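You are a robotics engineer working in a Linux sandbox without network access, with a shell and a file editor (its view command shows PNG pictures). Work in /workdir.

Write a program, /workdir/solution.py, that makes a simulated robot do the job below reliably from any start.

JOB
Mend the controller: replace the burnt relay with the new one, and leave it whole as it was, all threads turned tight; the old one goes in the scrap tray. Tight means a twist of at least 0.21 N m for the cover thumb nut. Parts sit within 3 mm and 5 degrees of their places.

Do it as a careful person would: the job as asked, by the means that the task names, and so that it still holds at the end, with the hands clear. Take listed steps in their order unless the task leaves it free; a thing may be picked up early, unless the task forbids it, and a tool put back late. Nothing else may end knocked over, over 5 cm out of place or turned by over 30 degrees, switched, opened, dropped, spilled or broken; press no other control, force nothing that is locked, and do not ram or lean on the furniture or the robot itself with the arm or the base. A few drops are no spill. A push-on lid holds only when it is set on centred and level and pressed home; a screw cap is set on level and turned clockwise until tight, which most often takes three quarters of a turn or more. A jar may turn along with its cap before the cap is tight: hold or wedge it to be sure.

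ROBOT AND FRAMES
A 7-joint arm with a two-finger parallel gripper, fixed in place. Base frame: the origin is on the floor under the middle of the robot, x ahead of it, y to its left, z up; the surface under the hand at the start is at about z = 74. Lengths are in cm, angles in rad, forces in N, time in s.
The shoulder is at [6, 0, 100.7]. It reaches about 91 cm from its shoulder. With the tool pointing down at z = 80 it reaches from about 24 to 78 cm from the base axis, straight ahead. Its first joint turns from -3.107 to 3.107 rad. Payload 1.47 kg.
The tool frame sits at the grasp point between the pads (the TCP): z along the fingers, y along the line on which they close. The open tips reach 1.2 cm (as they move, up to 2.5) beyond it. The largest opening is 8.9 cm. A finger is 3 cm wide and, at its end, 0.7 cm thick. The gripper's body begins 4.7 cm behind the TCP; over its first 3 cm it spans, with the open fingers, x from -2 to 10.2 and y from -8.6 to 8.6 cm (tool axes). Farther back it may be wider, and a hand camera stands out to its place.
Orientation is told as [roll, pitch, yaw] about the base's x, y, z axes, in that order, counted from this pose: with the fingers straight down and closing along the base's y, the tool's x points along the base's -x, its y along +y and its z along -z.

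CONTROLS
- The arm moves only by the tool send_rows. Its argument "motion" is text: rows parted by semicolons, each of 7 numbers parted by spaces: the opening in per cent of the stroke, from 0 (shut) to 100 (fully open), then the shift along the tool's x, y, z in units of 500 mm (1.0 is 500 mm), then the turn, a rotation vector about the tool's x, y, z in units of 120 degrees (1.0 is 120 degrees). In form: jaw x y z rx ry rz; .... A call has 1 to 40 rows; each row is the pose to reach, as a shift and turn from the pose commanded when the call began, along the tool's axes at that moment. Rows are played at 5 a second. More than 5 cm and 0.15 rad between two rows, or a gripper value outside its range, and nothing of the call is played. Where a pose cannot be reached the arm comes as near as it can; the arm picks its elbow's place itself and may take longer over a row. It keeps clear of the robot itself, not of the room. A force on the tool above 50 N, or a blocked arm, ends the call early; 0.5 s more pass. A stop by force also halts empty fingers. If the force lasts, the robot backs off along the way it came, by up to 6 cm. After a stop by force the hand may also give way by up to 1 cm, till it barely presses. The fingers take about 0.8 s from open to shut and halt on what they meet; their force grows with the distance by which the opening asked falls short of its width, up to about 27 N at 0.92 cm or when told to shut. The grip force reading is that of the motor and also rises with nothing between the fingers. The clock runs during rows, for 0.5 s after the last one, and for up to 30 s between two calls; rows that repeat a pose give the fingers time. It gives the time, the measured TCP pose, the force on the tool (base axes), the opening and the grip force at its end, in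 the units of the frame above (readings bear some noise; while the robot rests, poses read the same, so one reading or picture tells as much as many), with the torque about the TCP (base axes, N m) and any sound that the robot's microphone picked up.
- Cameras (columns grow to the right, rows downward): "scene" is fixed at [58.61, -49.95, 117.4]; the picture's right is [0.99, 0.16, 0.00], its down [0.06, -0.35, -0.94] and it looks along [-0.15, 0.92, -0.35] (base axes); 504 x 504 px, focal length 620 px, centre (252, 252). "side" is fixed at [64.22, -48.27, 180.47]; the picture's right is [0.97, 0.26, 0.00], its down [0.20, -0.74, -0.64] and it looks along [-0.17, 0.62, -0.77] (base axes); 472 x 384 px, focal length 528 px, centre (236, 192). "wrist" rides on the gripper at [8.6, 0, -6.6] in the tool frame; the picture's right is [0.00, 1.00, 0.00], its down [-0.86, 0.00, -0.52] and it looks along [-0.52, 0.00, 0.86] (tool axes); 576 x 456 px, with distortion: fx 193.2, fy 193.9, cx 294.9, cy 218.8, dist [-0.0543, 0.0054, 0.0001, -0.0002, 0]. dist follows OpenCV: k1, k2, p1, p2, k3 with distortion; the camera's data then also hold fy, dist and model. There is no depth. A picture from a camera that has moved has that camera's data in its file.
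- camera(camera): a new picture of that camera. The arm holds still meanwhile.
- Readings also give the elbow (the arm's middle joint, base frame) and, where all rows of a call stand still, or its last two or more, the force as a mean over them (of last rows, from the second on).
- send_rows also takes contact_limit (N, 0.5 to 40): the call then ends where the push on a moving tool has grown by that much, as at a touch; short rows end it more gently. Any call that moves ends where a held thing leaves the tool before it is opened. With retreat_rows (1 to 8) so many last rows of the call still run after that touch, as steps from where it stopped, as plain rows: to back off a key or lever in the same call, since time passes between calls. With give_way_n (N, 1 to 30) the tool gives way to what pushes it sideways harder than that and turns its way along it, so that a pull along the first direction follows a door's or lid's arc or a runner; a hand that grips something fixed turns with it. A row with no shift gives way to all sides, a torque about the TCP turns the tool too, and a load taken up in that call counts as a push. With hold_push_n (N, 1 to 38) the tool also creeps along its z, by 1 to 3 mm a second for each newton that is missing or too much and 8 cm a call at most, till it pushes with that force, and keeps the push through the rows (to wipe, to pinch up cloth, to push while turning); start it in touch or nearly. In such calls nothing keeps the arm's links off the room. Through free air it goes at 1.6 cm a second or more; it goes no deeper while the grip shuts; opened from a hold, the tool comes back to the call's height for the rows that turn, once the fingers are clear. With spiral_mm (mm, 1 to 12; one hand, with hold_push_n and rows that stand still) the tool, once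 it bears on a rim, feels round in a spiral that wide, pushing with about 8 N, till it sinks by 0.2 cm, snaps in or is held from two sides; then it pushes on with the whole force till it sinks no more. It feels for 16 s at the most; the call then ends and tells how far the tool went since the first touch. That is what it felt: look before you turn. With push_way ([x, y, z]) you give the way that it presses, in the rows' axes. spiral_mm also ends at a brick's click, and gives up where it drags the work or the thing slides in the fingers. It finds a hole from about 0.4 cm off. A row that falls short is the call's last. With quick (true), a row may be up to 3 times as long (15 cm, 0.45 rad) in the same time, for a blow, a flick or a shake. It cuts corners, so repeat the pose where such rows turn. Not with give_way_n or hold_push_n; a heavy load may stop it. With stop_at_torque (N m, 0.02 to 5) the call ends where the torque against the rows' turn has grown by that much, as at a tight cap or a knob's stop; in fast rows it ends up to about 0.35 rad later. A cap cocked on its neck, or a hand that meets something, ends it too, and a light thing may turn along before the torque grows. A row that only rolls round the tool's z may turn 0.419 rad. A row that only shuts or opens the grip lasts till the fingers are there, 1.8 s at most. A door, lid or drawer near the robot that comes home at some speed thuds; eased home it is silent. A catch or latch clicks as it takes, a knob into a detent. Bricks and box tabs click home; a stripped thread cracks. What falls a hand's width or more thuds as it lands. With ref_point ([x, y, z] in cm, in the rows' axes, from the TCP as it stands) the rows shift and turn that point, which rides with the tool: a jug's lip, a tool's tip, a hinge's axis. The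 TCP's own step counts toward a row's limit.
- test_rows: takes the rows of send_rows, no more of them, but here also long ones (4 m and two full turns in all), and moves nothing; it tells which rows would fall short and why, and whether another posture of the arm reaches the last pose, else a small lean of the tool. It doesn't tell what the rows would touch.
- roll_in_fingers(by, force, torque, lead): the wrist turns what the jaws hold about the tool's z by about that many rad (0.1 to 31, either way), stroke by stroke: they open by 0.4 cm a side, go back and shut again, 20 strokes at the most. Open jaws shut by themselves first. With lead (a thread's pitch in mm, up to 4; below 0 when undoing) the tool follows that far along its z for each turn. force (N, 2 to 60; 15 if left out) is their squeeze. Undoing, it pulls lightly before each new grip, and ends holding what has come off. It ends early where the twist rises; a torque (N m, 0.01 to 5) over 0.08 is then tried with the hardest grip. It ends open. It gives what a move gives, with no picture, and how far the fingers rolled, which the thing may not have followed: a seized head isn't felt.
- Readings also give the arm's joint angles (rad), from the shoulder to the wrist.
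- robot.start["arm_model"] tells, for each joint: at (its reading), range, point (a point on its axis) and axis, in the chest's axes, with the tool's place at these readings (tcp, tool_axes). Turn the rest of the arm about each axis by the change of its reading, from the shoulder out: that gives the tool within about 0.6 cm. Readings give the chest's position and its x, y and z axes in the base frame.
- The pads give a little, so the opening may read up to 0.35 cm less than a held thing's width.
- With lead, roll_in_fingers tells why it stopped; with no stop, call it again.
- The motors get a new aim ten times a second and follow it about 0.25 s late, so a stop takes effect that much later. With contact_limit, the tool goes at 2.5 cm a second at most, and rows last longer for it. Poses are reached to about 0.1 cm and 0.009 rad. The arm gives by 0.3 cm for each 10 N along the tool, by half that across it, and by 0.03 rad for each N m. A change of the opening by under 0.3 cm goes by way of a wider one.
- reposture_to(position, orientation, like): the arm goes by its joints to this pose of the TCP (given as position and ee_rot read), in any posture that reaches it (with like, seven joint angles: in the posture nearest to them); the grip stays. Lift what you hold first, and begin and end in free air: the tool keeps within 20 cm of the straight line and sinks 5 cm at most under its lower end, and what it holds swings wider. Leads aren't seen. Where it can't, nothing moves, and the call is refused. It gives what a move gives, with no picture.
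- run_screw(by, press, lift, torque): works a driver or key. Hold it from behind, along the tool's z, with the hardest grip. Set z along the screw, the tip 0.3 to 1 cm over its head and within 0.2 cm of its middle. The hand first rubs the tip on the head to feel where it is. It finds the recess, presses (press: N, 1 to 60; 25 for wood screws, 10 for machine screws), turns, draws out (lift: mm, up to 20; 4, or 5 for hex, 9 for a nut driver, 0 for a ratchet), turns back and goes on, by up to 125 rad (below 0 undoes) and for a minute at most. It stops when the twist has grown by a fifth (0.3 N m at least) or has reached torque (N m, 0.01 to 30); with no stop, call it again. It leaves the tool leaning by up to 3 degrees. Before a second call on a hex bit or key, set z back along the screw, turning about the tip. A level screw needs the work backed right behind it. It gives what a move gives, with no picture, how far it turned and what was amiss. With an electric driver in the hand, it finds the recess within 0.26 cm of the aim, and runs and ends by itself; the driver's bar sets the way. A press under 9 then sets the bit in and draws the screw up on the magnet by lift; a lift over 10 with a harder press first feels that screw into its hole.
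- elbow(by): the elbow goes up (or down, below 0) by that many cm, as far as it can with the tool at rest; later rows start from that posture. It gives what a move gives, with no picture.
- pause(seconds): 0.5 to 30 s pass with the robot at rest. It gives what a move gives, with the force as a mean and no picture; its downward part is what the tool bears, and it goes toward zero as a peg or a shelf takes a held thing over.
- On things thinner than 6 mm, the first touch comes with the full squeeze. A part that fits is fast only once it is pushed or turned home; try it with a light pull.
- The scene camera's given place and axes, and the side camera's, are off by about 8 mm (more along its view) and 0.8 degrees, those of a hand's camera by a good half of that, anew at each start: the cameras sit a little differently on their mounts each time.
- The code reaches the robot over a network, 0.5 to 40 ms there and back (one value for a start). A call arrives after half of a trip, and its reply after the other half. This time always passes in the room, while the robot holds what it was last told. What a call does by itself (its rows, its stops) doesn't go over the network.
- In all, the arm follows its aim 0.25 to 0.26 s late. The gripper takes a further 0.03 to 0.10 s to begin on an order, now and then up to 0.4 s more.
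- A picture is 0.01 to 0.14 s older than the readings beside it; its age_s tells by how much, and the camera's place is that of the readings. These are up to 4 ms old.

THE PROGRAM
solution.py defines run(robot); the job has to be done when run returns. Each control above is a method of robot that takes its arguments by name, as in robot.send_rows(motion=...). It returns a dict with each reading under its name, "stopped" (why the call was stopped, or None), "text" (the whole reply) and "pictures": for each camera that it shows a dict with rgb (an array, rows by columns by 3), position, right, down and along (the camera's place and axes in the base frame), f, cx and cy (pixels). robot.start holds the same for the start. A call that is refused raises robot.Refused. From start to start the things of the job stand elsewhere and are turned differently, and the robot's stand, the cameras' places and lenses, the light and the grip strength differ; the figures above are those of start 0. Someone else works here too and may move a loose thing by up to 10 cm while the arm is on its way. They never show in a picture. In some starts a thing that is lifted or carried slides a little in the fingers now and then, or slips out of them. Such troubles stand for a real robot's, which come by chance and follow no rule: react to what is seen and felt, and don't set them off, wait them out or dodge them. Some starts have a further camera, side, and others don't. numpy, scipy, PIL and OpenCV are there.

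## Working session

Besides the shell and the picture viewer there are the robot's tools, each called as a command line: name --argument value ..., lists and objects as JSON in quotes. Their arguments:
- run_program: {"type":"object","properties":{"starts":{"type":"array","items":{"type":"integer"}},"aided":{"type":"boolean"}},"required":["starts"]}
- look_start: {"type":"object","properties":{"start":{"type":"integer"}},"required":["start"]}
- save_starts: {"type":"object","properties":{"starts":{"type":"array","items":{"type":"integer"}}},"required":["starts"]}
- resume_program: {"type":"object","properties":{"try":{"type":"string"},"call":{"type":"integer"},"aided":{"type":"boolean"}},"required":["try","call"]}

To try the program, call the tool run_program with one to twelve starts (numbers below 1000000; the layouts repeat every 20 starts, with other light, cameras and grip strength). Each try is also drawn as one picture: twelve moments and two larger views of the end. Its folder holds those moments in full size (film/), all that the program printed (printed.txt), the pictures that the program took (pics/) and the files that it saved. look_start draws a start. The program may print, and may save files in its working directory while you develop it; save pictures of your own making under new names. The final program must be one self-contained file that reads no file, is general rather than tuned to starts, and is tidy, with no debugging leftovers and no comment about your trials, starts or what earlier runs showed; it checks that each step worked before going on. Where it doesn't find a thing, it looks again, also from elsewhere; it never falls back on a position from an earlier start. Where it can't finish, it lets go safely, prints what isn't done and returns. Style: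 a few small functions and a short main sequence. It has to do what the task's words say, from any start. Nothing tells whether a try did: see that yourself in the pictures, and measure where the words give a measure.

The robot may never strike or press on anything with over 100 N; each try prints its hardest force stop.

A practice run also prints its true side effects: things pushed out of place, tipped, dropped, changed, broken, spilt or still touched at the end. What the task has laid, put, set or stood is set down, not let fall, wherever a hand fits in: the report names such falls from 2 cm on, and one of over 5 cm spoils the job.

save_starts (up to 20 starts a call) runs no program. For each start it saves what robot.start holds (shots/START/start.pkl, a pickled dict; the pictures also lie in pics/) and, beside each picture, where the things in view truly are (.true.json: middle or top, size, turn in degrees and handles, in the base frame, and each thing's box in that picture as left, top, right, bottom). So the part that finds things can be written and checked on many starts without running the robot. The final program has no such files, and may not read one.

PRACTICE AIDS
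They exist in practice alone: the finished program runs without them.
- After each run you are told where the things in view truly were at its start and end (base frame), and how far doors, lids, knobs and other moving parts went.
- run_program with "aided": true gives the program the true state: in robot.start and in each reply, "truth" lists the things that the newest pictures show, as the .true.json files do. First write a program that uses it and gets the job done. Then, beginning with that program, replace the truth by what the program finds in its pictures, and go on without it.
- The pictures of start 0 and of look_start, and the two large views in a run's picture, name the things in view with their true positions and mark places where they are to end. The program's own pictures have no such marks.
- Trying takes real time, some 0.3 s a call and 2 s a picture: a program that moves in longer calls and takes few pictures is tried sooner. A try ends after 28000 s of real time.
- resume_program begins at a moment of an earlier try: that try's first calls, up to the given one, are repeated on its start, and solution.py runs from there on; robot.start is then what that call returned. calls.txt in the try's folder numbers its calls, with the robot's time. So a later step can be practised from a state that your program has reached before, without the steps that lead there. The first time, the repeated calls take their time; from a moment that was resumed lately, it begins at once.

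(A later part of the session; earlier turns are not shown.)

```bash
cd /workdir; sed -n 421,840p solution.py
```

```text
# ---------------------------------------------------------------- moving

class Arm:
    def __init__(self, robot):
        self.robot, self.holding = robot, 0     # the width of what is held
        self.twist = 0.                         # the wrist's angle when the hand stands upright and faces outwards
        self.note(robot.start)
        self.opening = self.width

    def note(self, reply):
        self.tool = pose(*reply['position'], *Rotation.from_euler('xyz', reply['ee_rot']).as_rotvec()) @ DOWN
        self.width, self.joints, self.text = reply['gripper_width'], reply['joint angles'], reply['text']
        self.wrist = self.joints[6]
        if self.tool[2, 2] < -.95:
            self.twist = self.wrist - azimuth(self.tool) + heading(self.tool)
        if self.holding and (self.width < self.holding - .45 or 'left the tool' in self.text):
            self.holding = 0
            raise Retry('it slipped out of the fingers')
        return reply['stopped']

    def twisted(self):
        return abs(self.joints[2]) + abs(self.joints[4]) > 1.2

    def motion(self, rows):
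        """The text for rows of six numbers, each relative to the pose at which they begin."""
        jaw, scale = min(100, self.opening / .089), np.repeat([50, np.radians(120)], 3)
        return '; '.join(' '.join(f'{x:.6f}' for x in [jaw, *row / scale]) for row in np.array(rows))

    def play(self, rows, **guard):
        """Plays rows; tells whether the guard ended them."""
        stopped = self.note(self.robot.send_rows(motion=self.motion(rows), **guard))
        if stopped and not guard:
            raise Retry(stopped)
        return bool(stopped)

    def fingers(self, opening):
        self.opening, self.holding = opening, 0
        self.play(np.zeros((2, 6)))

    def turn_to(self, target):
        """The turn about the vertical that keeps the wrist off its stops, and the upright wrist's angle after it."""
        now, wrist = (wrap(self.twist + azimuth(T) - heading(T)) for T in (self.tool, target))
        return wrap(azimuth(target) - azimuth(self.tool)) + now - wrist, wrist

    def path(self, target, step, angle=.14):
        """Poses from here to the target. A leaning hand stands upright while it makes a wide turn."""
        turn = self.turn_to(target)[0]
        stops = [np.r_[T[:3, 3], heading(self.tool) + by, numbers(inv(upright(T)) @ T)[3:]]
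                 for T, by in ((self.tool, 0), (target, turn))]
        if abs(turn) > .3:
            stops[1:1] = [stop * [1, 1, 1, 1, 0, 0, 0] for stop in stops if norm(stop[4:]) > .2]
        legs = [np.linspace(a, b, int(max(norm((b - a)[:3]) / step, norm((b - a)[3:], 1) / angle)) + 2)[1:]
                for a, b in zip(stops, stops[1:])]
        return [pose(*p[:3], rz=p[3]) @ DOWN @ pose(0, 0, 0, *p[4:]) for p in np.concatenate([stops[:1]] + legs)]

    def move(self, target, step=3., **guard):
        """Goes straight towards the target and comes to rest; tells whether the guard ended the move."""
        path = self.path(target, step)
        for k in range(0, len(path) - 1, 20):
            rows = [numbers(inv(path[k]) @ T) for T in path[k + 1:k + 21]]
            stopped = self.play(rows + rows[-1:] * 2 * (k + 21 >= len(path)), **guard)
            if stopped or 'out of reach' in self.text:
                break
        return stopped

    def rise(self, by, step=3., **guard):
        return self.move(pose(z=by) @ self.tool, step, **guard)

    def reaches(self, target):
        rows = [numbers(inv(self.tool) @ T) for T in self.path(target, 30, 1)[1:]]
        for before, row in zip(rows, rows[1:]):
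            if before[3:] @ row[3:] < -2:       # the turn has passed half a circle
                row[3:] *= 1 - 2 * np.pi / norm(row[3:])
        return (abs(self.turn_to(target)[1]) < 3.05
                and 'every row is in reach' in self.robot.test_rows(motion=self.motion(rows))['text'])

    def settle(self, target, lever=0.):
        """Creeps onto the target till a point that far from the tool is well within a millimetre."""
        for _ in range(6):
            error = numbers(inv(self.tool) @ target)
            if norm(error[:3]) > 2 or norm(error[3:]) > .1:
                raise Retry('the hand does not get there')
            if norm(error[:2]) + lever * abs(error[5]) < .06 + .002 * lever and norm(error[3:5]) < .012:
                return
            self.play([.7 * error] * 3)

    def roll(self, wrist, pitch=0., rate=.41, **guard):
        """Turns the wrist to this angle, clockwise from above as it grows, following a thread of this pitch."""
        angles = np.linspace(0, wrist - self.wrist, int(abs(wrist - self.wrist) / rate) + 2)[1:]
        return self.play([[0, 0, pitch * a / (2 * np.pi), 0, 0, a] for a in angles], **guard)

    def regrip(self, wrist, lowest=0.):
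        """Lets go of a nut on its thread, turns the hand to this angle and grips again, no lower than this."""
        self.fingers(3.7)
        if self.tool[2, 3] < lowest:
            self.rise(lowest - self.tool[2, 3])
        self.roll(wrist)
        self.fingers(0)

    def tighten(self, lowest):
        """Runs a nut home and turns it on till the fingers slide on it; tells whether it then bears 0.25 N m."""
        def run_home():
            self.regrip(0, lowest)
            self.note(self.robot.roll_in_fingers(by=12, force=60, lead=10 * PITCH, torque=.25))
            return 'twist' in self.text

        run_home()
        for rate in (.4, .1, .4, .1):           # quick and slow strokes, each from a new grip
            self.regrip(-1, lowest)
            self.roll(.7, rate=rate)
        return run_home()

    def comes_off(self):
        """Pulls lightly at what is in the fingers; if it holds, the hand goes back."""
        height = self.tool[2, 3]
        if self.rise(.8, .2, contact_limit=4):
            self.rise(height - self.tool[2, 3])
            return False
        return True


# ---------------------------------------------------------------- the bench: where things are, and handling them

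class Bench:
    def __init__(self, robot):
        self.robot, self.arm = robot, Arm(robot)
        self.calibration = ()                       # of the hand's camera: its mount and the table's grey
        self.case = pose(rz=azimuth(self.arm.tool)) @ pose(50, 0, TABLE, rz=-QUARTER)   # a guess, till it is found
        self.slot = None                            # the burnt relay's x in the case
        self.where, self.fitted = {}, set()         # the parts' poses, and the parts that are in their seats
        self.clutter = None                         # the points of the table that are not bare
        self.part, self.held = None, None           # the part that was taken, and its pose in the tool's frame
        self.failed, self.misses = [], 0            # the grips that came to nothing, and how many did in a row

    def at(self, *place, **turn):
        """A pose told in the frame of the controller's case."""
        return self.case @ pose(*place, **turn)

    def middle(self, part, T):
        """The place of a part's middle in the case's frame."""
        return moved(inv(self.case) @ T, part.solid.mean(0))

    def floor(self, part, T):
        """The height of the floor under a part in this pose: that of the case, the tray or the table."""
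        def within(block, frame):
            return gaps(block, [moved(inv(frame) @ T, part.solid.mean(0))])[0] < .01
        if within(SHELL, self.case):
            return CASE_FLOOR
        return TRAY_FLOOR * (part is not TRAY and TRAY in self.where and within(TUB * [.9, .9, 1.5], self.where[TRAY]))

    def others(self, part):
        """The poses and the blocks of all other known things."""
        return [(T, block) for other, T in self.where.items() if other is not part
                for block in (walls(TUB) if other is TRAY else [other.corners])]

    def neighbours(self):
        """The blocks of the relays that stay in the case."""
        return [BODY * [1.1, 1.1, 1] + [x, 0, RELAY_Z + .1] for x in SLOT_XS if x != self.slot]

    def picture(self):
        return self.robot.camera(camera='wrist')['pictures']['wrist']

    def look(self, place=None):
        """A view of the hand's camera: from here, or from as near to this pose of the tool as is well in reach."""
        if place is not None:
            if self.arm.twisted() and not self.arm.holding:
                self.unwind()
            self.travel(pose(*place[:2, 3] * min(0, 71 / norm(place[:2, 3]) - 1)) @ place)
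        return View(self.picture(), self.arm.width, *self.calibration)

    def look_from(self, x, y, z=21, facing=-QUARTER):
        """A picture with the camera over this place of the case's frame and the tool at this height."""
        return self.look(self.at(x, y, z, rz=facing) @ DOWN @ pose(-LENS[0, 3]))

    def travel(self, target):
        """Up, across, and down as far towards the target as is clear of the things on the table."""
        arm, points, part = self.arm, hand_points(self.arm.width), self.arm.holding and self.part
        if part:
            points = np.r_[points, moved(self.held, part.corners)]
        swept = np.concatenate([moved(inv(self.case) @ pose(z=self.case[2, 3] - T[2, 3]) @ T, points)
                                for T in arm.path(target, 2)])
        safe = 1.5 + 2 * min(1, norm((target - arm.tool)[:2, 3]) / 10) - swept[:, 2].min()
        for T, block in self.others(part) + [(self.case, SHELL * [1, 1, STUD_TOP / RIM])]:
            block = moved(inv(self.case) @ T, block)
            over = gaps(block[:, :2], swept[:, :2]) < (3 if part else 99)    # a held part is kept low where it can be
            safe = max(safe, block[:, 2].max() - swept[over, 2].min(initial=99))
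        safe += self.case[2, 3] + (2.4 if part and part is not BAR else 1.2)
        if arm.tool[2, 3] < safe - .4:
            arm.rise(safe - arm.tool[2, 3], 2)
        arm.move(pose(z=max(0, safe - target[2, 3])) @ target, 2.5 if arm.holding else 4)

    def unwind(self):
        """Brings the elbow up, and the arm back to its plain posture if it has twisted itself."""
        self.arm.note(self.robot.elbow(by=20))
        if self.arm.twisted():
            self.arm.rise(self.case[2, 3] + 33 - self.arm.tool[2, 3])
            x, y, z = self.at(0, -10, 33)[:3, 3]
            like = [np.arctan2(y, x), 0, 0, 2, 0, 2, 0]
            outwards = [0, 0, wrap(like[0] + np.pi)]
            self.arm.note(self.robot.reposture_to(position=[x, y, z], orientation=outwards, like=like))

    def obstacles(self, part):
        """The poses and the blocks of all that may be in the way of the hand or the part."""
        return [(self.case, block) for block in WALLS + FIXTURES + self.neighbours() + BACKDROP] + self.others(part)

    def cramped(self, tool, width, part):
        """How cramped the hand is round the part. A wall before the lens counts a little, a thing in the jaws much."""
        obstacles, half = self.obstacles(part), width / 2 + .8
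        eye, tip = moved(inv(self.case) @ tool, [LENS[:3, 3], [0, 0, TIP]])
        blind = any(behind(wall, eye, tip[None])[0] for wall in WALLS)
        jaws = [moved(tool, box([-.6, 0, .6], [y], [TIP - .2])) for y in (-half, half)]
        astride = barred(*jaws, obstacles).any()
        return crowding(moved(tool, hand_points(2 * half)), obstacles + self.failed) + blind + 20 * astride

    def choose(self, options, part, needed=True):
        """Of options (tool pose, width, cost), the one with the most room for the hand; in reach, if needed."""
        def cost(option):
            tool, width, extra = option[:3]
            turn, wrist = np.abs(self.arm.turn_to(tool))
            outwards = tool[:2, 2] @ tool[:2, 3] / norm(tool[:2, 3])        # the wrist leans best to the side
            strain = 2 * abs(outwards - .15) + .03 * (turn + wrist) + max(0, wrist - 2.6)
            return self.cramped(tool, width, part) + extra + strain
        options = sorted(options, key=cost)
        for option in options:
            if self.arm.reaches(option[0]):
                return option
        if needed or not options:
            raise Retry(f'the {part.name} is out of reach')
        return options[0]

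    def grips(self, part, T, lean=0.):
        """The options for taking a part that lies at T; a leaning hand leans towards the part's top end."""
        middle, size = part.hold

        def grip(y, z, along=0., aside=0., depth=2.4):
            axes = np.transpose([np.cross(y, z), y, z])
            half = abs(z @ T[:3, :3]) @ size / 2
            placed = pose(*moved(T, middle), *Rotation.from_matrix(axes).as_rotvec())
            return placed @ pose(along + 1.5 * (part is BAR), aside, min(depth - min(half, 2.5), half - .17) - TIP)

        if not part.turns:
            for angle, along in itertools.product(np.arange(36) * np.pi / 18, (0, .9)):
                yield grip(self.at(rz=angle)[:3, 1], DOWN[:3, 2], along), size[0] + 1.2 * (abs(T[2, 2]) < .7), along
            return
        alongs = size.max() * np.array([0, .17, -.17, .33, -.33])
        shifts = box([0], [0], [2.4]) if part in self.fitted else box(alongs, (0, .45, -.45), (2.4, 1.3))
        along_walls = [] if lean else [*self.case[:3, :2].T]
        across = [T[:3, 1]] if part in LONG else [*T[:3, :3].T] + along_walls
        for y, sign in itertools.product(across, (1, -1)):
            y, shares = sign * y, abs(y @ T[:3, :3])
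            z = -T[:3, 2] * np.sign(T[2, 2]) if part is COVER else y * y[2] - [0, 0, 1]
            if part is BAR:                     # too narrow for its roll to be seen
                z = T[:3, 0] * T[2, 0] - [0, 0, 1]
                y = sign * np.cross(T[:3, 0], z) / norm(z)
            if abs(y[2]) > .72:
                continue
            tool = grip(y, z / norm(z))
            if lean and shares[2] < .5 and tool[:3, 0] @ T[:3, 2] < .5:
                yield pose(z=self.case[2, 3] + 3 - tool[2, 3]) @ tool @ pose(-2.2, ry=lean), shares @ size, 0
            oddness = .4 * (shares[1] < .7) + 2 * abs(y[2]) + (1 + 5 * (shares.sum() - 1)) * (shares.sum() > 1.001)
            for shift in () if lean else shifts:
                off_centre = 1.2 * sum(shift != shifts[0]) + 3 * abs(shift[0]) / size.max()
                yield grip(y, z / norm(z), *shift), shares @ size, oddness + off_centre
                if not (shift[1] or part in self.fitted or part in LONG):      # the fingers barely clear it
                    yield grip(y, z / norm(z), *shift), shares @ size - 1, oddness + off_centre + 1.5

    def plausible(self, part, T, view, flat):
        """Whether the part could be there and in sight, and not be mistaken for another thing."""
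        x, y, z = middle = self.middle(part, T)
        over_case = gaps(SHELL[:, :2], middle[None, :2])[0] < (12 if part in LONG else .5)
        on_table = abs(x) < (44 if part in LONG else 49) and -22 < y < (20 if part is TRAY or abs(x) > 32 else 11.5)
        if not (on_table and norm(T[:2, 3]) < 80 and -1 < z < (12 if over_case else 4.5)):
            return False
        if part in LONG:
            return part is COVER or T[:3, 0] @ self.case[:3, 0] > -.05     # the bar's ends look alike
        gap = moved(inv(self.case) @ T, part.corners)[:, 2].min() - self.floor(part, T)
        if part.turns and (abs(gap) > .1 if flat else gap < -.4):
            return False
        rivals = {HOLDER} if part is BURNT else set() if part.turns else {*PARKING, HOLDER} - {part}
        for other in rivals & set(self.where):
            point = moved(inv(self.where[other]) @ self.case, middle)
            room = gaps(other.solid, [point])[0] if other.turns else norm(point - other.hold[0]) - (.4 if flat else 1)
            if room < 1:
                return False
        if not over_case:
            return not behind(SHELL, moved(inv(self.case), view.pose[:3, 3]), middle[None])[0]
        if not part.turns:
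            return z > RIM
        return self.slot is not None and all(norm([x - slot, y]) > 2.5 for slot in SLOT_XS if slot != self.slot)

    def spot(self, part, views, known=()):
        """The part's pose in these views, or None. It is taken to lie flat unless it clearly does not."""
        def search(look, heights, slack, known):
            levels = self.case[2, 3] + np.array(heights)
            return detect(look, views, levels, lambda T: self.plausible(part, T, views[-1], look is part), slack, known)

        for view, block in itertools.product(views, self.neighbours() if part in RELAYS else ()):
            view.hide(block, self.case)
        floors = [0, TRAY_FLOOR, CASE_FLOOR] if part in RELAYS else [0] if part.turns else [0, LID]
        flat, margin = search(part, floors, FLAT, [T for T in known if abs(T[2, :3]).max() > .9999])
        if margin > .1 and not self.floor(part, flat):
            return flat
        if part.turns:
            rests = [pose(0, 0, 0, *turn * (1 if part.rests[1:] else .17)) for turn in TUMBLES]
            tumbled = replace(part, rests=rests, turns=min(part.turns, 2))
            askew, better = search(tumbled, np.arange(0, 8, 1.5), LOOSE, known)
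        else:
            askew, better = search(DIM_NUT, [0, LID], FLAT, []) if flat is None else (None, -1)
        return askew if better > margin + .1 else flat

    def inspect(self, part, T):
        """Two pictures of the part from close by: from its side and over its grip, or from within the case's walls."""
        if self.floor(part, T) == CASE_FLOOR:
            x, y, _ = self.middle(part, T)
            self.arm.opening = 5
            return [self.look_from(max(x - 4, -12) - 6 * (part in LONG), .6 * y, 13, 0),
                    self.look_from(.9 * x, min(y + 5, 7), 13)]
        grip, width, _ = self.choose(self.grips(part, T), part, needed=False)
        hover = pose(z=6) @ upright(grip)
        aside = max((hover @ pose(-5, y) for y in (7, -7)), key=lambda S: norm((S - self.at(y=20))[:2, 3]))
        self.arm.opening = max(width + 1.6, 5)
        return [self.look(aside), self.look(hover)]

    def measure_case(self):
        """Measures the case's pose anew; the parts that are fitted go with it."""
        shape, before = SHUT_CASE if COVER in self.fitted else CASE, self.case
        views = [self.look_from(-6, 0, 17, 0), self.look_from(0, 3, 17)]
        for spread in ([0], [-8, -4, 0, 4, 8]):
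            fits = [refine(shape, self.at(*shift), views, FLAT, 2.5) for shift in box(spread, spread, [0])]
            case, score = max(fits, key=lambda found: found[1])
            if score > shape.good:
                self.case = case
                self.where.update({part: case @ inv(before) @ self.where[part] for part in self.fitted})
                return views
        raise Retry('the case is not to be seen')

    def find(self, part):
        """Looks for the part where it was last, then from all over the bench, and measures it from close by."""
        if part in self.fitted:
            self.measure_case()
            return self.where[part]
        last = self.where.get(part)
        near = moved(inv(self.case), last[:3, 3])[:2] if last is not None else (26, 3)
        lookouts = sorted(LOOKOUTS, key=lambda place: norm(np.subtract(place, near)))
        known = [last] * (last is not None)
        sightings = (self.spot(part, [self.look_from(x, y, 21, facing)], known)
                     for facing in (-QUARTER, 0) for x, y in lookouts)
        for T in itertools.chain(known, sightings):
            for _ in range(3):
                if T is None:
                    break
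                self.where[part] = T
                seen = self.spot(part, self.inspect(part, T), [T])
                if seen is not None and norm((seen - T)[:2, 3]) < 3:
                    self.where[part] = seen
                    return seen
                T = self.spot(part, [self.look()]) if seen is None else seen
        raise Retry(f'the {part.name} is not to be seen')

    def grasp(self, part, lean=0.):
        """Finds the part, puts the open fingers round it and shuts them."""
        arm, T = self.arm, self.find(part)
        grip, width, _ = self.choose(self.grips(part, T, lean), part)
        if part not in self.fitted:
            wedged = self.cramped(grip, width, part) * (part in RELAYS and self.floor(part, T) == CASE_FLOOR)
            if ((wedged > 6 or self.misses > 3) and self.drag(part, T)) or wedged > 12:
                raise Retry(f'the fingers have no room round the {part.name}')
        arm.opening = width + 1.6
        self.failed.append((grip, box([-1, 1], [-arm.opening / 2, arm.opening / 2], [1, 3])))
        self.misses += 1
        self.travel(grip)
        arm.settle(pose(z=arm.tool[2, 3] - grip[2, 3]) @ grip)
        if arm.move(grip, .6, contact_limit=4):
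            depth = TIP - moved(inv(grip) @ T, part.solid)[:, 2].min()
            if arm.tool[2, 3] + .15 - grip[2, 3] > .55 * depth:
                raise Retry(f'something is in the way of the {part.name}')
            grip = pose(z=arm.tool[2, 3] + .15 - grip[2, 3]) @ grip
            arm.rise(.15)
        arm.settle(grip, 10 * (part in LONG))
        if self.misses == 1 and part not in self.fitted and not self.floor(part, T):
            seen, score = refine(part.look(T), T, [self.look()], FLAT * [1, 1, 0, 0, 0, .02], .4)
            if score < .6 * part.good or part.apart(seen, T) > .5:
                self.failed = []
                raise Retry(f'the {part.name} has moved')
        self.shut_on(part, T)

    def shut_on(self, part, T):
        """Shuts the fingers on the part that lies at T, checks its width and notes how it sits in them."""
        arm, (middle, size) = self.arm, part.hold
        arm.fingers(0)
        held = inv(arm.tool) @ T
        shares = abs(held[1, :3])
        snug, skew = size[shares.argmax()], shares @ size
        if T[2, 2] > .98:
            least, most = snug, skew if part in RELAYS else snug
        else:
            least, most = np.ptp(part.solid, axis=0).min(), skew + 1 if part.turns else part.span + 2
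        if not least - .35 < arm.width < most + .35:
            raise Retry(f'the fingers missed the {part.name}')
        x, y, z = moved(held, middle)
        squared = bool(part.turns) and arm.width < snug + .35       # the fingers have turned it onto its faces
        self.held = pose(x, 0, z, *tilt(held[:3, shares.argmax()], [0, 1, 0]) * squared) @ pose(-x, -y, -z) @ held
        if part.look(T) is DIM_NUT:
            self.held = pose(x, 0, z) @ LIES[1 if arm.width < 2 else 2] @ pose(z=-.7)

    def drag(self, part, T):
        """Presses on a part and drags it to where the fingers have more room; tells whether it found such a way."""
        def hardship(S):
            return min(self.cramped(tool, width, part) + extra for tool, width, extra in self.grips(part, S))

        arm, obstacles, now, options = self.arm, self.obstacles(part), hardship(T), []
        core = moved(T, box(*np.linspace(part.solid.min(0) + .4, part.solid.max(0) - .4, 5).T))
        top = pose(*core[core[:, 2] > core[:, 2].max() - .8].mean(0) + [0, 0, TIP], rz=heading(self.case))
        presses = [top @ pose(rz=k * QUARTER) @ DOWN for k in range(4)]
        for angle in np.arange(8) * QUARTER / 2:
            way = 3 * self.at(rz=angle)[:3, 0]
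            free = barred(core, core + way, obstacles).sum() <= barred(core, core, obstacles).sum()
            then = hardship(pose(*way) @ T) if free else now
```

```bash
cd /workdir; sed -n 841,1240p solution.py
```

```text
            if then < now - 2:
                options += [(tool, -1.6, then + self.cramped(pose(*way) @ tool, -1.6, part), way) for tool in presses]
        if not options:
            return False
        tool, _, _, way = self.choose(options, part)
        self.failed, self.misses = [], 0
        arm.fingers(0)
        self.travel(tool)
        if arm.move(pose(z=-1) @ tool, .6, contact_limit=3):
            arm.play(np.outer(np.linspace(0, 1, 13), [*way @ arm.tool[:3, :3], 0, 0, 0]), hold_push_n=3, give_way_n=4)
        self.let_go()
        return True

    def lift(self, part):
        """Lifts the part that is in the fingers off its place."""
        self.arm.holding, self.part = self.arm.width, part
        self.fitted.discard(part)
        if self.arm.rise(2.5, .5, contact_limit=30):
            self.arm.fingers(self.arm.width + 1.6)
            raise Retry(f'the {part.name} is caught')
        self.failed, self.misses = [], 0

    def take(self, part, lean=0.):
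        self.grasp(part, lean)
        self.lift(part)

    def has_slid(self):
        """Looks how the part sits in the fingers, and tells whether that has changed."""
        part, tool, view = self.part, self.arm.tool, self.look()
        long, look, before = part in LONG, part if part.turns else DIM_NUT, tool @ self.held
        clear = long or part is RELAY           # of the dark parts only a slide along the fingers can be seen
        slack = np.array([1, .1, 1, .005, .2, .02] if clear else [.01, .1, 1, .005, .005, .005])
        slides = box((0, -2.5, 2.5, -5, 5) if long else [0], (0, .7, 1.4), (0, -.25, .25) if clear else [0])
        kept, score = refine(look, before, [view], slack * [.03, .3, .03, 1, .02, 1], .15, tool)
        fits = [refine(look, tool @ pose(x, 0, z, ry=turn) @ self.held, [view], slack, 1.5 if long else .6, tool)
                for x, z, turn in slides]
        slid, better = max(fits, key=lambda found: found[1])
        if better > max(score + .15, look.good):
            kept = slid
        elif clear and score < .33:
            raise Retry(f'the {part.name} has swung round in the fingers')
        if long or part.apart(kept, before) > .25:
            self.held = inv(tool) @ kept
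        return part.apart(kept, before) > .25

    def carry(self, targets):
        """Brings the held part over the handiest of these poses, and gives that pose."""
        for _ in range(3):
            target = self.choose([(T @ inv(self.held), self.arm.width, 0) for T in targets], self.part)[0] @ self.held
            self.travel(target @ inv(self.held))
            if not self.has_slid():
                break
        return target

    def lower(self, target, beyond=.8):
        """Lowers the held part onto the target till it touches; gives how far above the target it then is."""
        arm, goal = self.arm, target @ inv(self.held)
        if not arm.move(pose(z=2.8) @ goal, .6, contact_limit=4):
            arm.settle(pose(z=2.8) @ goal, 10 * (self.part in LONG))
            arm.rise(goal[2, 3] - beyond - arm.tool[2, 3], .25, contact_limit=3.5)
        return (arm.tool - goal)[2, 3]

    def release(self, target):
        self.where[self.part] = target
        self.let_go()
        self.part = None

    def put(self, targets):
        """Sets the held part down by touch, in the handiest of these poses."""
        for _ in range(3):
            target = self.carry(targets)
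            if self.lower(target, 2) < 2:
                return self.release(target)
            self.arm.rise(3, .5)
        raise Retry(f'the {self.part.name} does not go down')

    def seat(self, targets, push):
        """Lowers the held part into its seat, and feels for the way in if it is held up."""
        arm = self.arm
        for _ in range(4):
            target = self.carry(targets)
            if self.lower(target) < .3:
                return self.release(target)
            self.has_slid()
            *aside, height = (arm.tool @ self.held - target)[:3, 3]
            if norm(aside) < .5 and height < 2.3:
                arm.play(np.zeros((3, 6)), hold_push_n=push, spiral_mm=4)
                if norm((arm.tool @ self.held - target)[:3, 3]) < .5 or 'snap' in arm.text:
                    return self.release(target)
            if arm.rise(3, .5, contact_limit=12):       # it has jammed: pulling on would drag the case along
                self.release(arm.tool @ self.held)
                break
        raise Retry(f'the {self.part.name} does not go into its seat')

    def let_go(self):
        """Opens the fingers and lifts them clear."""
        self.arm.fingers(self.arm.opening or self.arm.width + 1.4)
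        self.arm.rise(3, .6)
        self.travel(self.arm.tool)

    def confirm(self, part, target):
        """Whether the part is seen at the target; if it is not at once, it is searched for."""
        seen, score = refine(part, target, [self.look()], FLAT, .4)
        if score < part.good or part.apart(seen, target) > .3:
            seen = self.find(part)
        self.where[part] = seen
        return part.apart(seen, target) < .45

    def free_place(self, part):
        """The bare piece of table in reach that is nearest to the part's parking place, or to its mirror image."""
        size = np.ptp(part.corners, axis=0) / 2 + (1 if part in LONG else 2.5)
        patch = box(*(np.linspace(-s, s, int(2 * s) + 1) for s in size[:2]), [0])
        for side, shift in itertools.product((1, -1), sorted(box(range(-16, 17), range(-8, 9), [0]), key=norm)):
            place = self.at(*(shift[:2] + PARKING[part]) * [side, 1])
            room = min(gaps(block, moved(inv(T) @ place, patch)).min() for T, block in self.others(part))
            if room > 1 and 27 < norm(place[:2, 3]) < 73 and gaps(patch, moved(inv(place), self.clutter)).min() > .5:
                return place
        raise Retry(f'there is no room for the {part.name}')

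    def lay_aside(self):
        """Sets the held part down on the table."""
        self.put(resting(self.part, DOWN @ self.held, self.free_place(self.part)))


# ---------------------------------------------------------------- the steps of the job

def find_controller(bench):
    """Finds the controller with the fixed cameras, else with the hand's, and calibrates that one on it."""
    arm, cameras = bench.arm, bench.robot.start['pictures']
    arm.rise(max(0, TABLE + 31 - arm.tool[2, 3]))

    def views():
        yield from (View(bench.robot.camera(camera=name)['pictures'][name]) for name in cameras if name != 'wrist')
        for azimuth in (.8, .2, -.4, 1.4, -1):
            arm.move(pose(rz=azimuth) @ pose(48, 0, TABLE + 33, rz=np.pi) @ DOWN)
            yield bench.look()

    def in_reach(T):
        return 25 < norm(T[:2, 3]) < 85 and abs(T[2, 3] - TABLE) < 4

    for view in views():
        rough = detect(ROUGHLY, [view], [TABLE], in_reach, LOOSE)[0]
        if rough is not None:
            arm.move(pose(*rough[:2, 3], TABLE, rz=heading(rough)) @ pose(0, -8, 31, rz=-QUARTER) @ DOWN)
            near = detect(ROUGHLY, [bench.look()], [TABLE], in_reach, LOOSE)[0]
            if near is not None:
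                return calibrate(bench, pose(*near[:2, 3], TABLE, rz=heading(near)))
    raise Retry('the controller is not to be seen')


def calibrate(bench, case):
    """Measures the controller from five sides, and with it how the hand's camera sits and shows colours."""
    bench.case, pictures, mount = case, [], np.eye(4)
    stands = (-8, -7, 20, -1, 0), (8, -7, 20, -1, 0), (5, 0, 17, 0, -.25), (4, -4, 24, 0, .2), (2, 0, 16, -2, .45)
    slack, lens_slack = np.array([1, 1, 1, 0, 0, .05]), np.repeat([.5, .01], 3)
    for x, y, z, facing, lean in stands:
        bench.travel(bench.at(x, y, z, rz=facing * QUARTER) @ DOWN @ pose(ry=lean))
        pictures.append(bench.picture())
    for part, reach in ((replace(CONTROLLER, patches=CONTROLLER.patches[:2]), 2), (CONTROLLER, .2)):
        views = [View(picture, bench.arm.width, mount) for picture in pictures]
        case, score, correction = fit(part, case, views, slack, reach, lens_slack=lens_slack)
        mount = mount @ correction
    if score < CONTROLLER.good:
        raise Retry('the pictures of the controller disagree')
    colours, seen = views[3].colours(box(np.arange(-22, 22, .5), np.arange(-16, -11, .5), [0]), case)
    bench.case, bench.calibration = case, (mount, np.median(colours[seen], 0))
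    bench.where = {COVER: bench.at(z=RIM), BAR: bench.at(z=BAR_Z)}
    bench.where.update({nut: bench.at(side * STUD_X, 0, LID) for side, nut in NUTS.items()})
    bench.fitted = set(bench.where)


def survey(bench):
    """Maps the bare table, and notes where the new relay and the scrap tray are."""
    views = [bench.look_from(x, y, 24) for x, y in LOOKOUTS[:3]]
    grid = np.mgrid[-55:56, -28:14, 0:1].transpose(1, 2, 3, 0)[:, :, 0]
    bare = np.zeros(grid.shape[:2], np.uint8)
    for view in views:
        colours, seen = view.colours(grid.reshape(-1, 3), bench.case)
        grey = (np.ptp(colours, axis=1) < .3 * colours.max(1) + 8) & (colours.max(1) < 1.6 * np.median(colours[seen]))
        bare |= (grey & seen).reshape(bare.shape)
    bench.clutter = moved(bench.case, grid[cv2.morphologyEx(bare, cv2.MORPH_CLOSE, np.ones((2, 2))) == 0])
    for part, view in itertools.product((TRAY, RELAY, HOLDER), views[::-1]):
        T = None if part in bench.where else bench.spot(part, [view])
        if T is not None:
            bench.where[part] = T


def unscrew(bench, nut):
    """Turns a nut, stroke by stroke, till it comes off its stud."""
    arm = bench.arm
    bench.grasp(nut)
    arm.regrip(STROKE)
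    arm.roll(STROKE - .2, PITCH, rate=.1)
    for stroke in range(16):
        arm.roll(-STROKE, PITCH)
        if stroke >= 5 and arm.comes_off():
            return bench.lift(nut)
        arm.regrip(STROKE)
    raise Retry(f'the {nut.name} does not come off')


def take_off(bench, part):
    """Takes a part off the controller and lays it on the table."""
    if part in bench.fitted and not part.turns:
        unscrew(bench, part)
    else:
        bench.take(part)
    bench.lay_aside()
    bench.confirm(part, bench.where[part])
    if moved(inv(bench.case) @ bench.where[part], part.corners)[:, 2].max() > np.ptp(part.corners[:, 2]) + 1:
        raise Retry(f'the {part.name} does not lie on the table')


def scrap(bench):
    """Pulls the relay that is not blue, and sets it down in the scrap tray."""
    view = bench.measure_case()[0]
    if bench.slot is None:
        spots = box([-.8, 0, .8], [-1, 0, 1], [RELAY_Z + 5])
        tops = [view.colours(spots, bench.at(x))[0].mean(0) for x in SLOT_XS]
        bench.slot = SLOT_XS[np.argmin([(top[2] - top[0]) / top.sum() for top in tops])]
        bench.where[BURNT] = bench.at(bench.slot, 0, RELAY_Z)
        bench.fitted.add(BURNT)
    tray = bench.find(TRAY)
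    if bench.misses > 3 and bench.floor(BURNT, bench.find(BURNT)) == TRAY_FLOOR:
        return                                  # it has fallen in, and lies where the fingers get no hold of it
    bench.take(BURNT)
    for _ in range(4):
        targets = resting(BURNT, DOWN @ bench.held, tray @ pose(z=TRAY_FLOOR))
        bench.carry(targets)
        seen, score = refine(TRAY, tray, [bench.look()], FLAT, 1.5)
        if score > .7 * TRAY.good and TRAY.apart(seen, tray) < 1.5:
            break
        tray = bench.find(TRAY)
    bench.put(targets)
    bench.confirm(BURNT, bench.where[BURNT])
    bench.find(TRAY)
    if bench.floor(BURNT, bench.where[BURNT]) != TRAY_FLOOR:
        raise Retry('the burnt relay is not in the tray')


def stand_up(bench):
    """Gives the held relay a quarter turn towards standing on its pins, where a leaning hand has room."""
    place = bench.free_place(RELAY)
    options = [(*grip, T) for T in resting(RELAY, DOWN @ bench.held, place) for grip in bench.grips(RELAY, T, LEAN)]
    bench.put([bench.choose(options, RELAY)[3]])
    bench.take(RELAY, LEAN)
    bench.put(resting(RELAY, DOWN @ pose(ry=LEAN - QUARTER) @ bench.held, place))


def take_squarely(bench, part):
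    """Takes a part; till it stands upright in the middle of the fingers, it is set down and taken again."""
    for _ in range(6):
        bench.take(part)
        up, aside = -bench.held[2, :3], moved(bench.held, part.hold[0])[0] + 1.5 * (part is BAR)
        square = not part.turns or abs(bench.held[1, :3]).max() > .99
        if square and up[2] > .99 and abs(aside) < (1 if part.turns else .3):
            return
        if part is RELAY and up[2] < .5 and abs(up).max() > .95:
            stand_up(bench)
        else:
            bench.lay_aside()
    raise Retry(f'the {part.name} does not sit well in the fingers')


def plug_in(bench):
    """Plugs the new relay into the empty socket and presses it home with the fingertips."""
    arm = bench.arm
    bench.measure_case()
    take_squarely(bench, RELAY)
    bench.seat([bench.at(bench.slot, 0, RELAY_Z, rz=turn) for turn in (0, np.pi)], 20)
    arm.fingers(1)
    home = pose(*bench.at(bench.slot, 0, RELAY_Z + 5 + TIP)[:3, 3], rz=heading(arm.tool)) @ DOWN
    arm.move(pose(z=2) @ home)
    arm.rise(-3, .2, contact_limit=14)
    height = arm.tool[2, 3] - home[2, 3]
    arm.rise(5)
    if abs(height) > .4:
        raise Retry('the new relay is not home')
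    bench.fitted.add(RELAY)


def put_back(bench, part, height):
    """Puts the bar or the cover back over the studs."""
    bench.measure_case()
    take_squarely(bench, part)
    bench.seat([bench.at(z=height)], 8)
    if not bench.confirm(part, bench.where[part]):
        raise Retry(f'the {part.name} does not sit in its place')
    bench.fitted.add(part)


def start_nut(bench, side):
    """Sets a nut on its stud and turns it till the thread holds it."""
    arm, nut = bench.arm, NUTS[side]
    bench.measure_case()
    stud, score = refine(STUD, bench.at(side * STUD_X, 0, STUD_TOP), [bench.look_from(side * STUD_X, 0, 14)], FLAT, .3)
    if score < STUD.good:
        stud = bench.at(side * STUD_X, 0, STUD_TOP)
    take_squarely(bench, nut)
    held = bench.held
    for tries in range(4):
        bench.carry(resting(nut, DOWN @ held, stud))
        if nut.apart(held, bench.held) > .25:
            raise Retry(f'the {nut.name} has slid in the fingers')
        arm.roll(-STROKE)
        bench.lower(pose(*stud[:3, 3], rz=heading(arm.tool)) @ DOWN @ pose(*-bench.held[:3, 3]) @ bench.held)
        if tries:
            arm.play(np.zeros((3, 6)), hold_push_n=4, spiral_mm=3)
        arm.rise(-.1)
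        arm.roll(STROKE, PITCH, stop_at_torque=.12)
        if not arm.comes_off():
            bench.where[nut], bench.part = pose(*stud[:2, 3], (arm.tool @ bench.held)[2, 3]), None
            return bench.fitted.add(nut)
    raise Retry(f'the {nut.name} does not take the thread')


def screw_on(bench, side):
    """Screws a nut down onto the cover and turns it tight."""
    arm, nut = bench.arm, NUTS[side]
    if nut in bench.fitted:
        bench.grasp(nut)
    else:
        start_nut(bench, side)
    seated = bench.at(side * STUD_X, 0, LID)
    lowest = seated[2, 3] + TIP + .3            # fingertips that rub on the cover would add to the torque
    for _ in range(14):
        arm.regrip(-STROKE, lowest)
        if arm.roll(STROKE, PITCH, stop_at_torque=.12):
            break
    tight = arm.tighten(lowest)
    bench.let_go()
    bench.fitted.discard(nut)
    down = bench.confirm(nut, seated)
    if norm((bench.where[nut] - seated)[:2, 3]) < .8:
        bench.fitted.add(nut)
    if not (tight and down):
        raise Retry(f'the {nut.name} is not tight on the cover')


def recover(bench):
    """Sets down whatever is still held, on the spot if it will not go to its parking place, and brings the hand up."""
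    arm = bench.arm
    for set_down in (bench.lay_aside, bench.lay_aside, lambda: arm.rise(-25, .5, contact_limit=4)):
        if arm.holding:
            tried(bench, set_down)
    if bench.part:                              # it will be sought under the hand first
        T = arm.tool @ bench.held
        bench.where[bench.part] = pose(z=bench.case[2, 3] - moved(T, bench.part.corners)[:, 2].min()) @ T
        bench.part = None
    bench.let_go()
    arm.rise(max(0, bench.case[2, 3] + 21 - arm.tool[2, 3]))


def tried(bench, action):
    """Runs an action, and tells whether it went without trouble."""
    try:
        action()
        return True
    except (Retry, bench.robot.Refused, ValueError, cv2.error) as trouble:
        print(f'Trouble: {trouble}')
        return False


def attempt(bench, step, *args):
    """Runs a step till it works, 14 times at the most."""
    bench.failed, bench.misses = [], 0
    for _ in range(14):
        tried(bench, bench.unwind)
        if tried(bench, lambda: step(bench, *args)):
            return True
        tried(bench, lambda: recover(bench))
    return False


STEPS = [('find the controller', find_controller),
         ('look over the table', survey),
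         ('take off the right nut', take_off, NUTS[1]),
         ('take off the left nut', take_off, NUTS[-1]),
         ('take off the cover', take_off, COVER),
         ('take out the keeper bar', take_off, BAR),
         ('put the burnt relay in the scrap tray', scrap),
         ('plug in the new relay', plug_in),
         ('put the keeper bar back', put_back, BAR, BAR_Z),
         ('put the cover back', put_back, COVER, RIM),
         ('screw on the right nut', screw_on, 1),
         ('screw on the left nut', screw_on, -1)]


def run(robot):
    bench = Bench(robot)
    for k, (_, *step) in enumerate(STEPS):
        if not attempt(bench, *step):
            print('Not done:', '; '.join(name for name, *_ in STEPS[k:]))
            return
    bench.arm.rise(10)
    print('The controller is mended.')
```

```bash
cd /workdir; ls runs/044_start140; cat runs/044_start140/printed.txt; cat sum.py | head -60
```

```text
calls.txt
film
film.png
pics
printed.txt
solution.py
Trouble: it slipped out of the fingers
The controller is mended.
import json,pickle,numpy as np,cv2,glob
for s in range(20):
    st=pickle.load(open(f'shots/{s}/start.pkl','rb'))
    th={}
    seen=[]
    for c in ['scene','side','wrist']:
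        for t in json.load(open(f'shots/{s}/pics/000_{c}.true.json'))['things']:
            k=(t['name'],tuple(t.get('centre',t.get('top'))))
            th[k]=t
    print(s,st['position'],st['ee_rot'],list(st['pictures']),st.get('chest_position'))
    for k,t in sorted(th.items()): print('    ',k,t['size'],t['yaw'],t.get('foot_top_z'))
print(st.keys())
for k,v in st.items():
    if k!='pictures': print(k,v)
for c in ['scene','side','wrist']:
    ims=[cv2.imread(f'shots/{s}/pics/000_{c}.png') for s in range(20)]
    ims=[cv2.resize(i,(480,int(480*i.shape[0]/i.shape[1]))) for i in ims]
    h=max(i.shape[0] for i in ims)
    ims=[np.pad(i,((0,h-i.shape[0]),(0,0),(0,0))) for i in ims]
    for p in range(2):
        sub=ims[p*12:p*12+12]
        rows=[np.hstack(sub[i:i+4]) for i in range(0,len(sub),4)]
        cv2.imwrite(f'/tmp/m_{c}{p}.jpg',np.vstack(rows))
```

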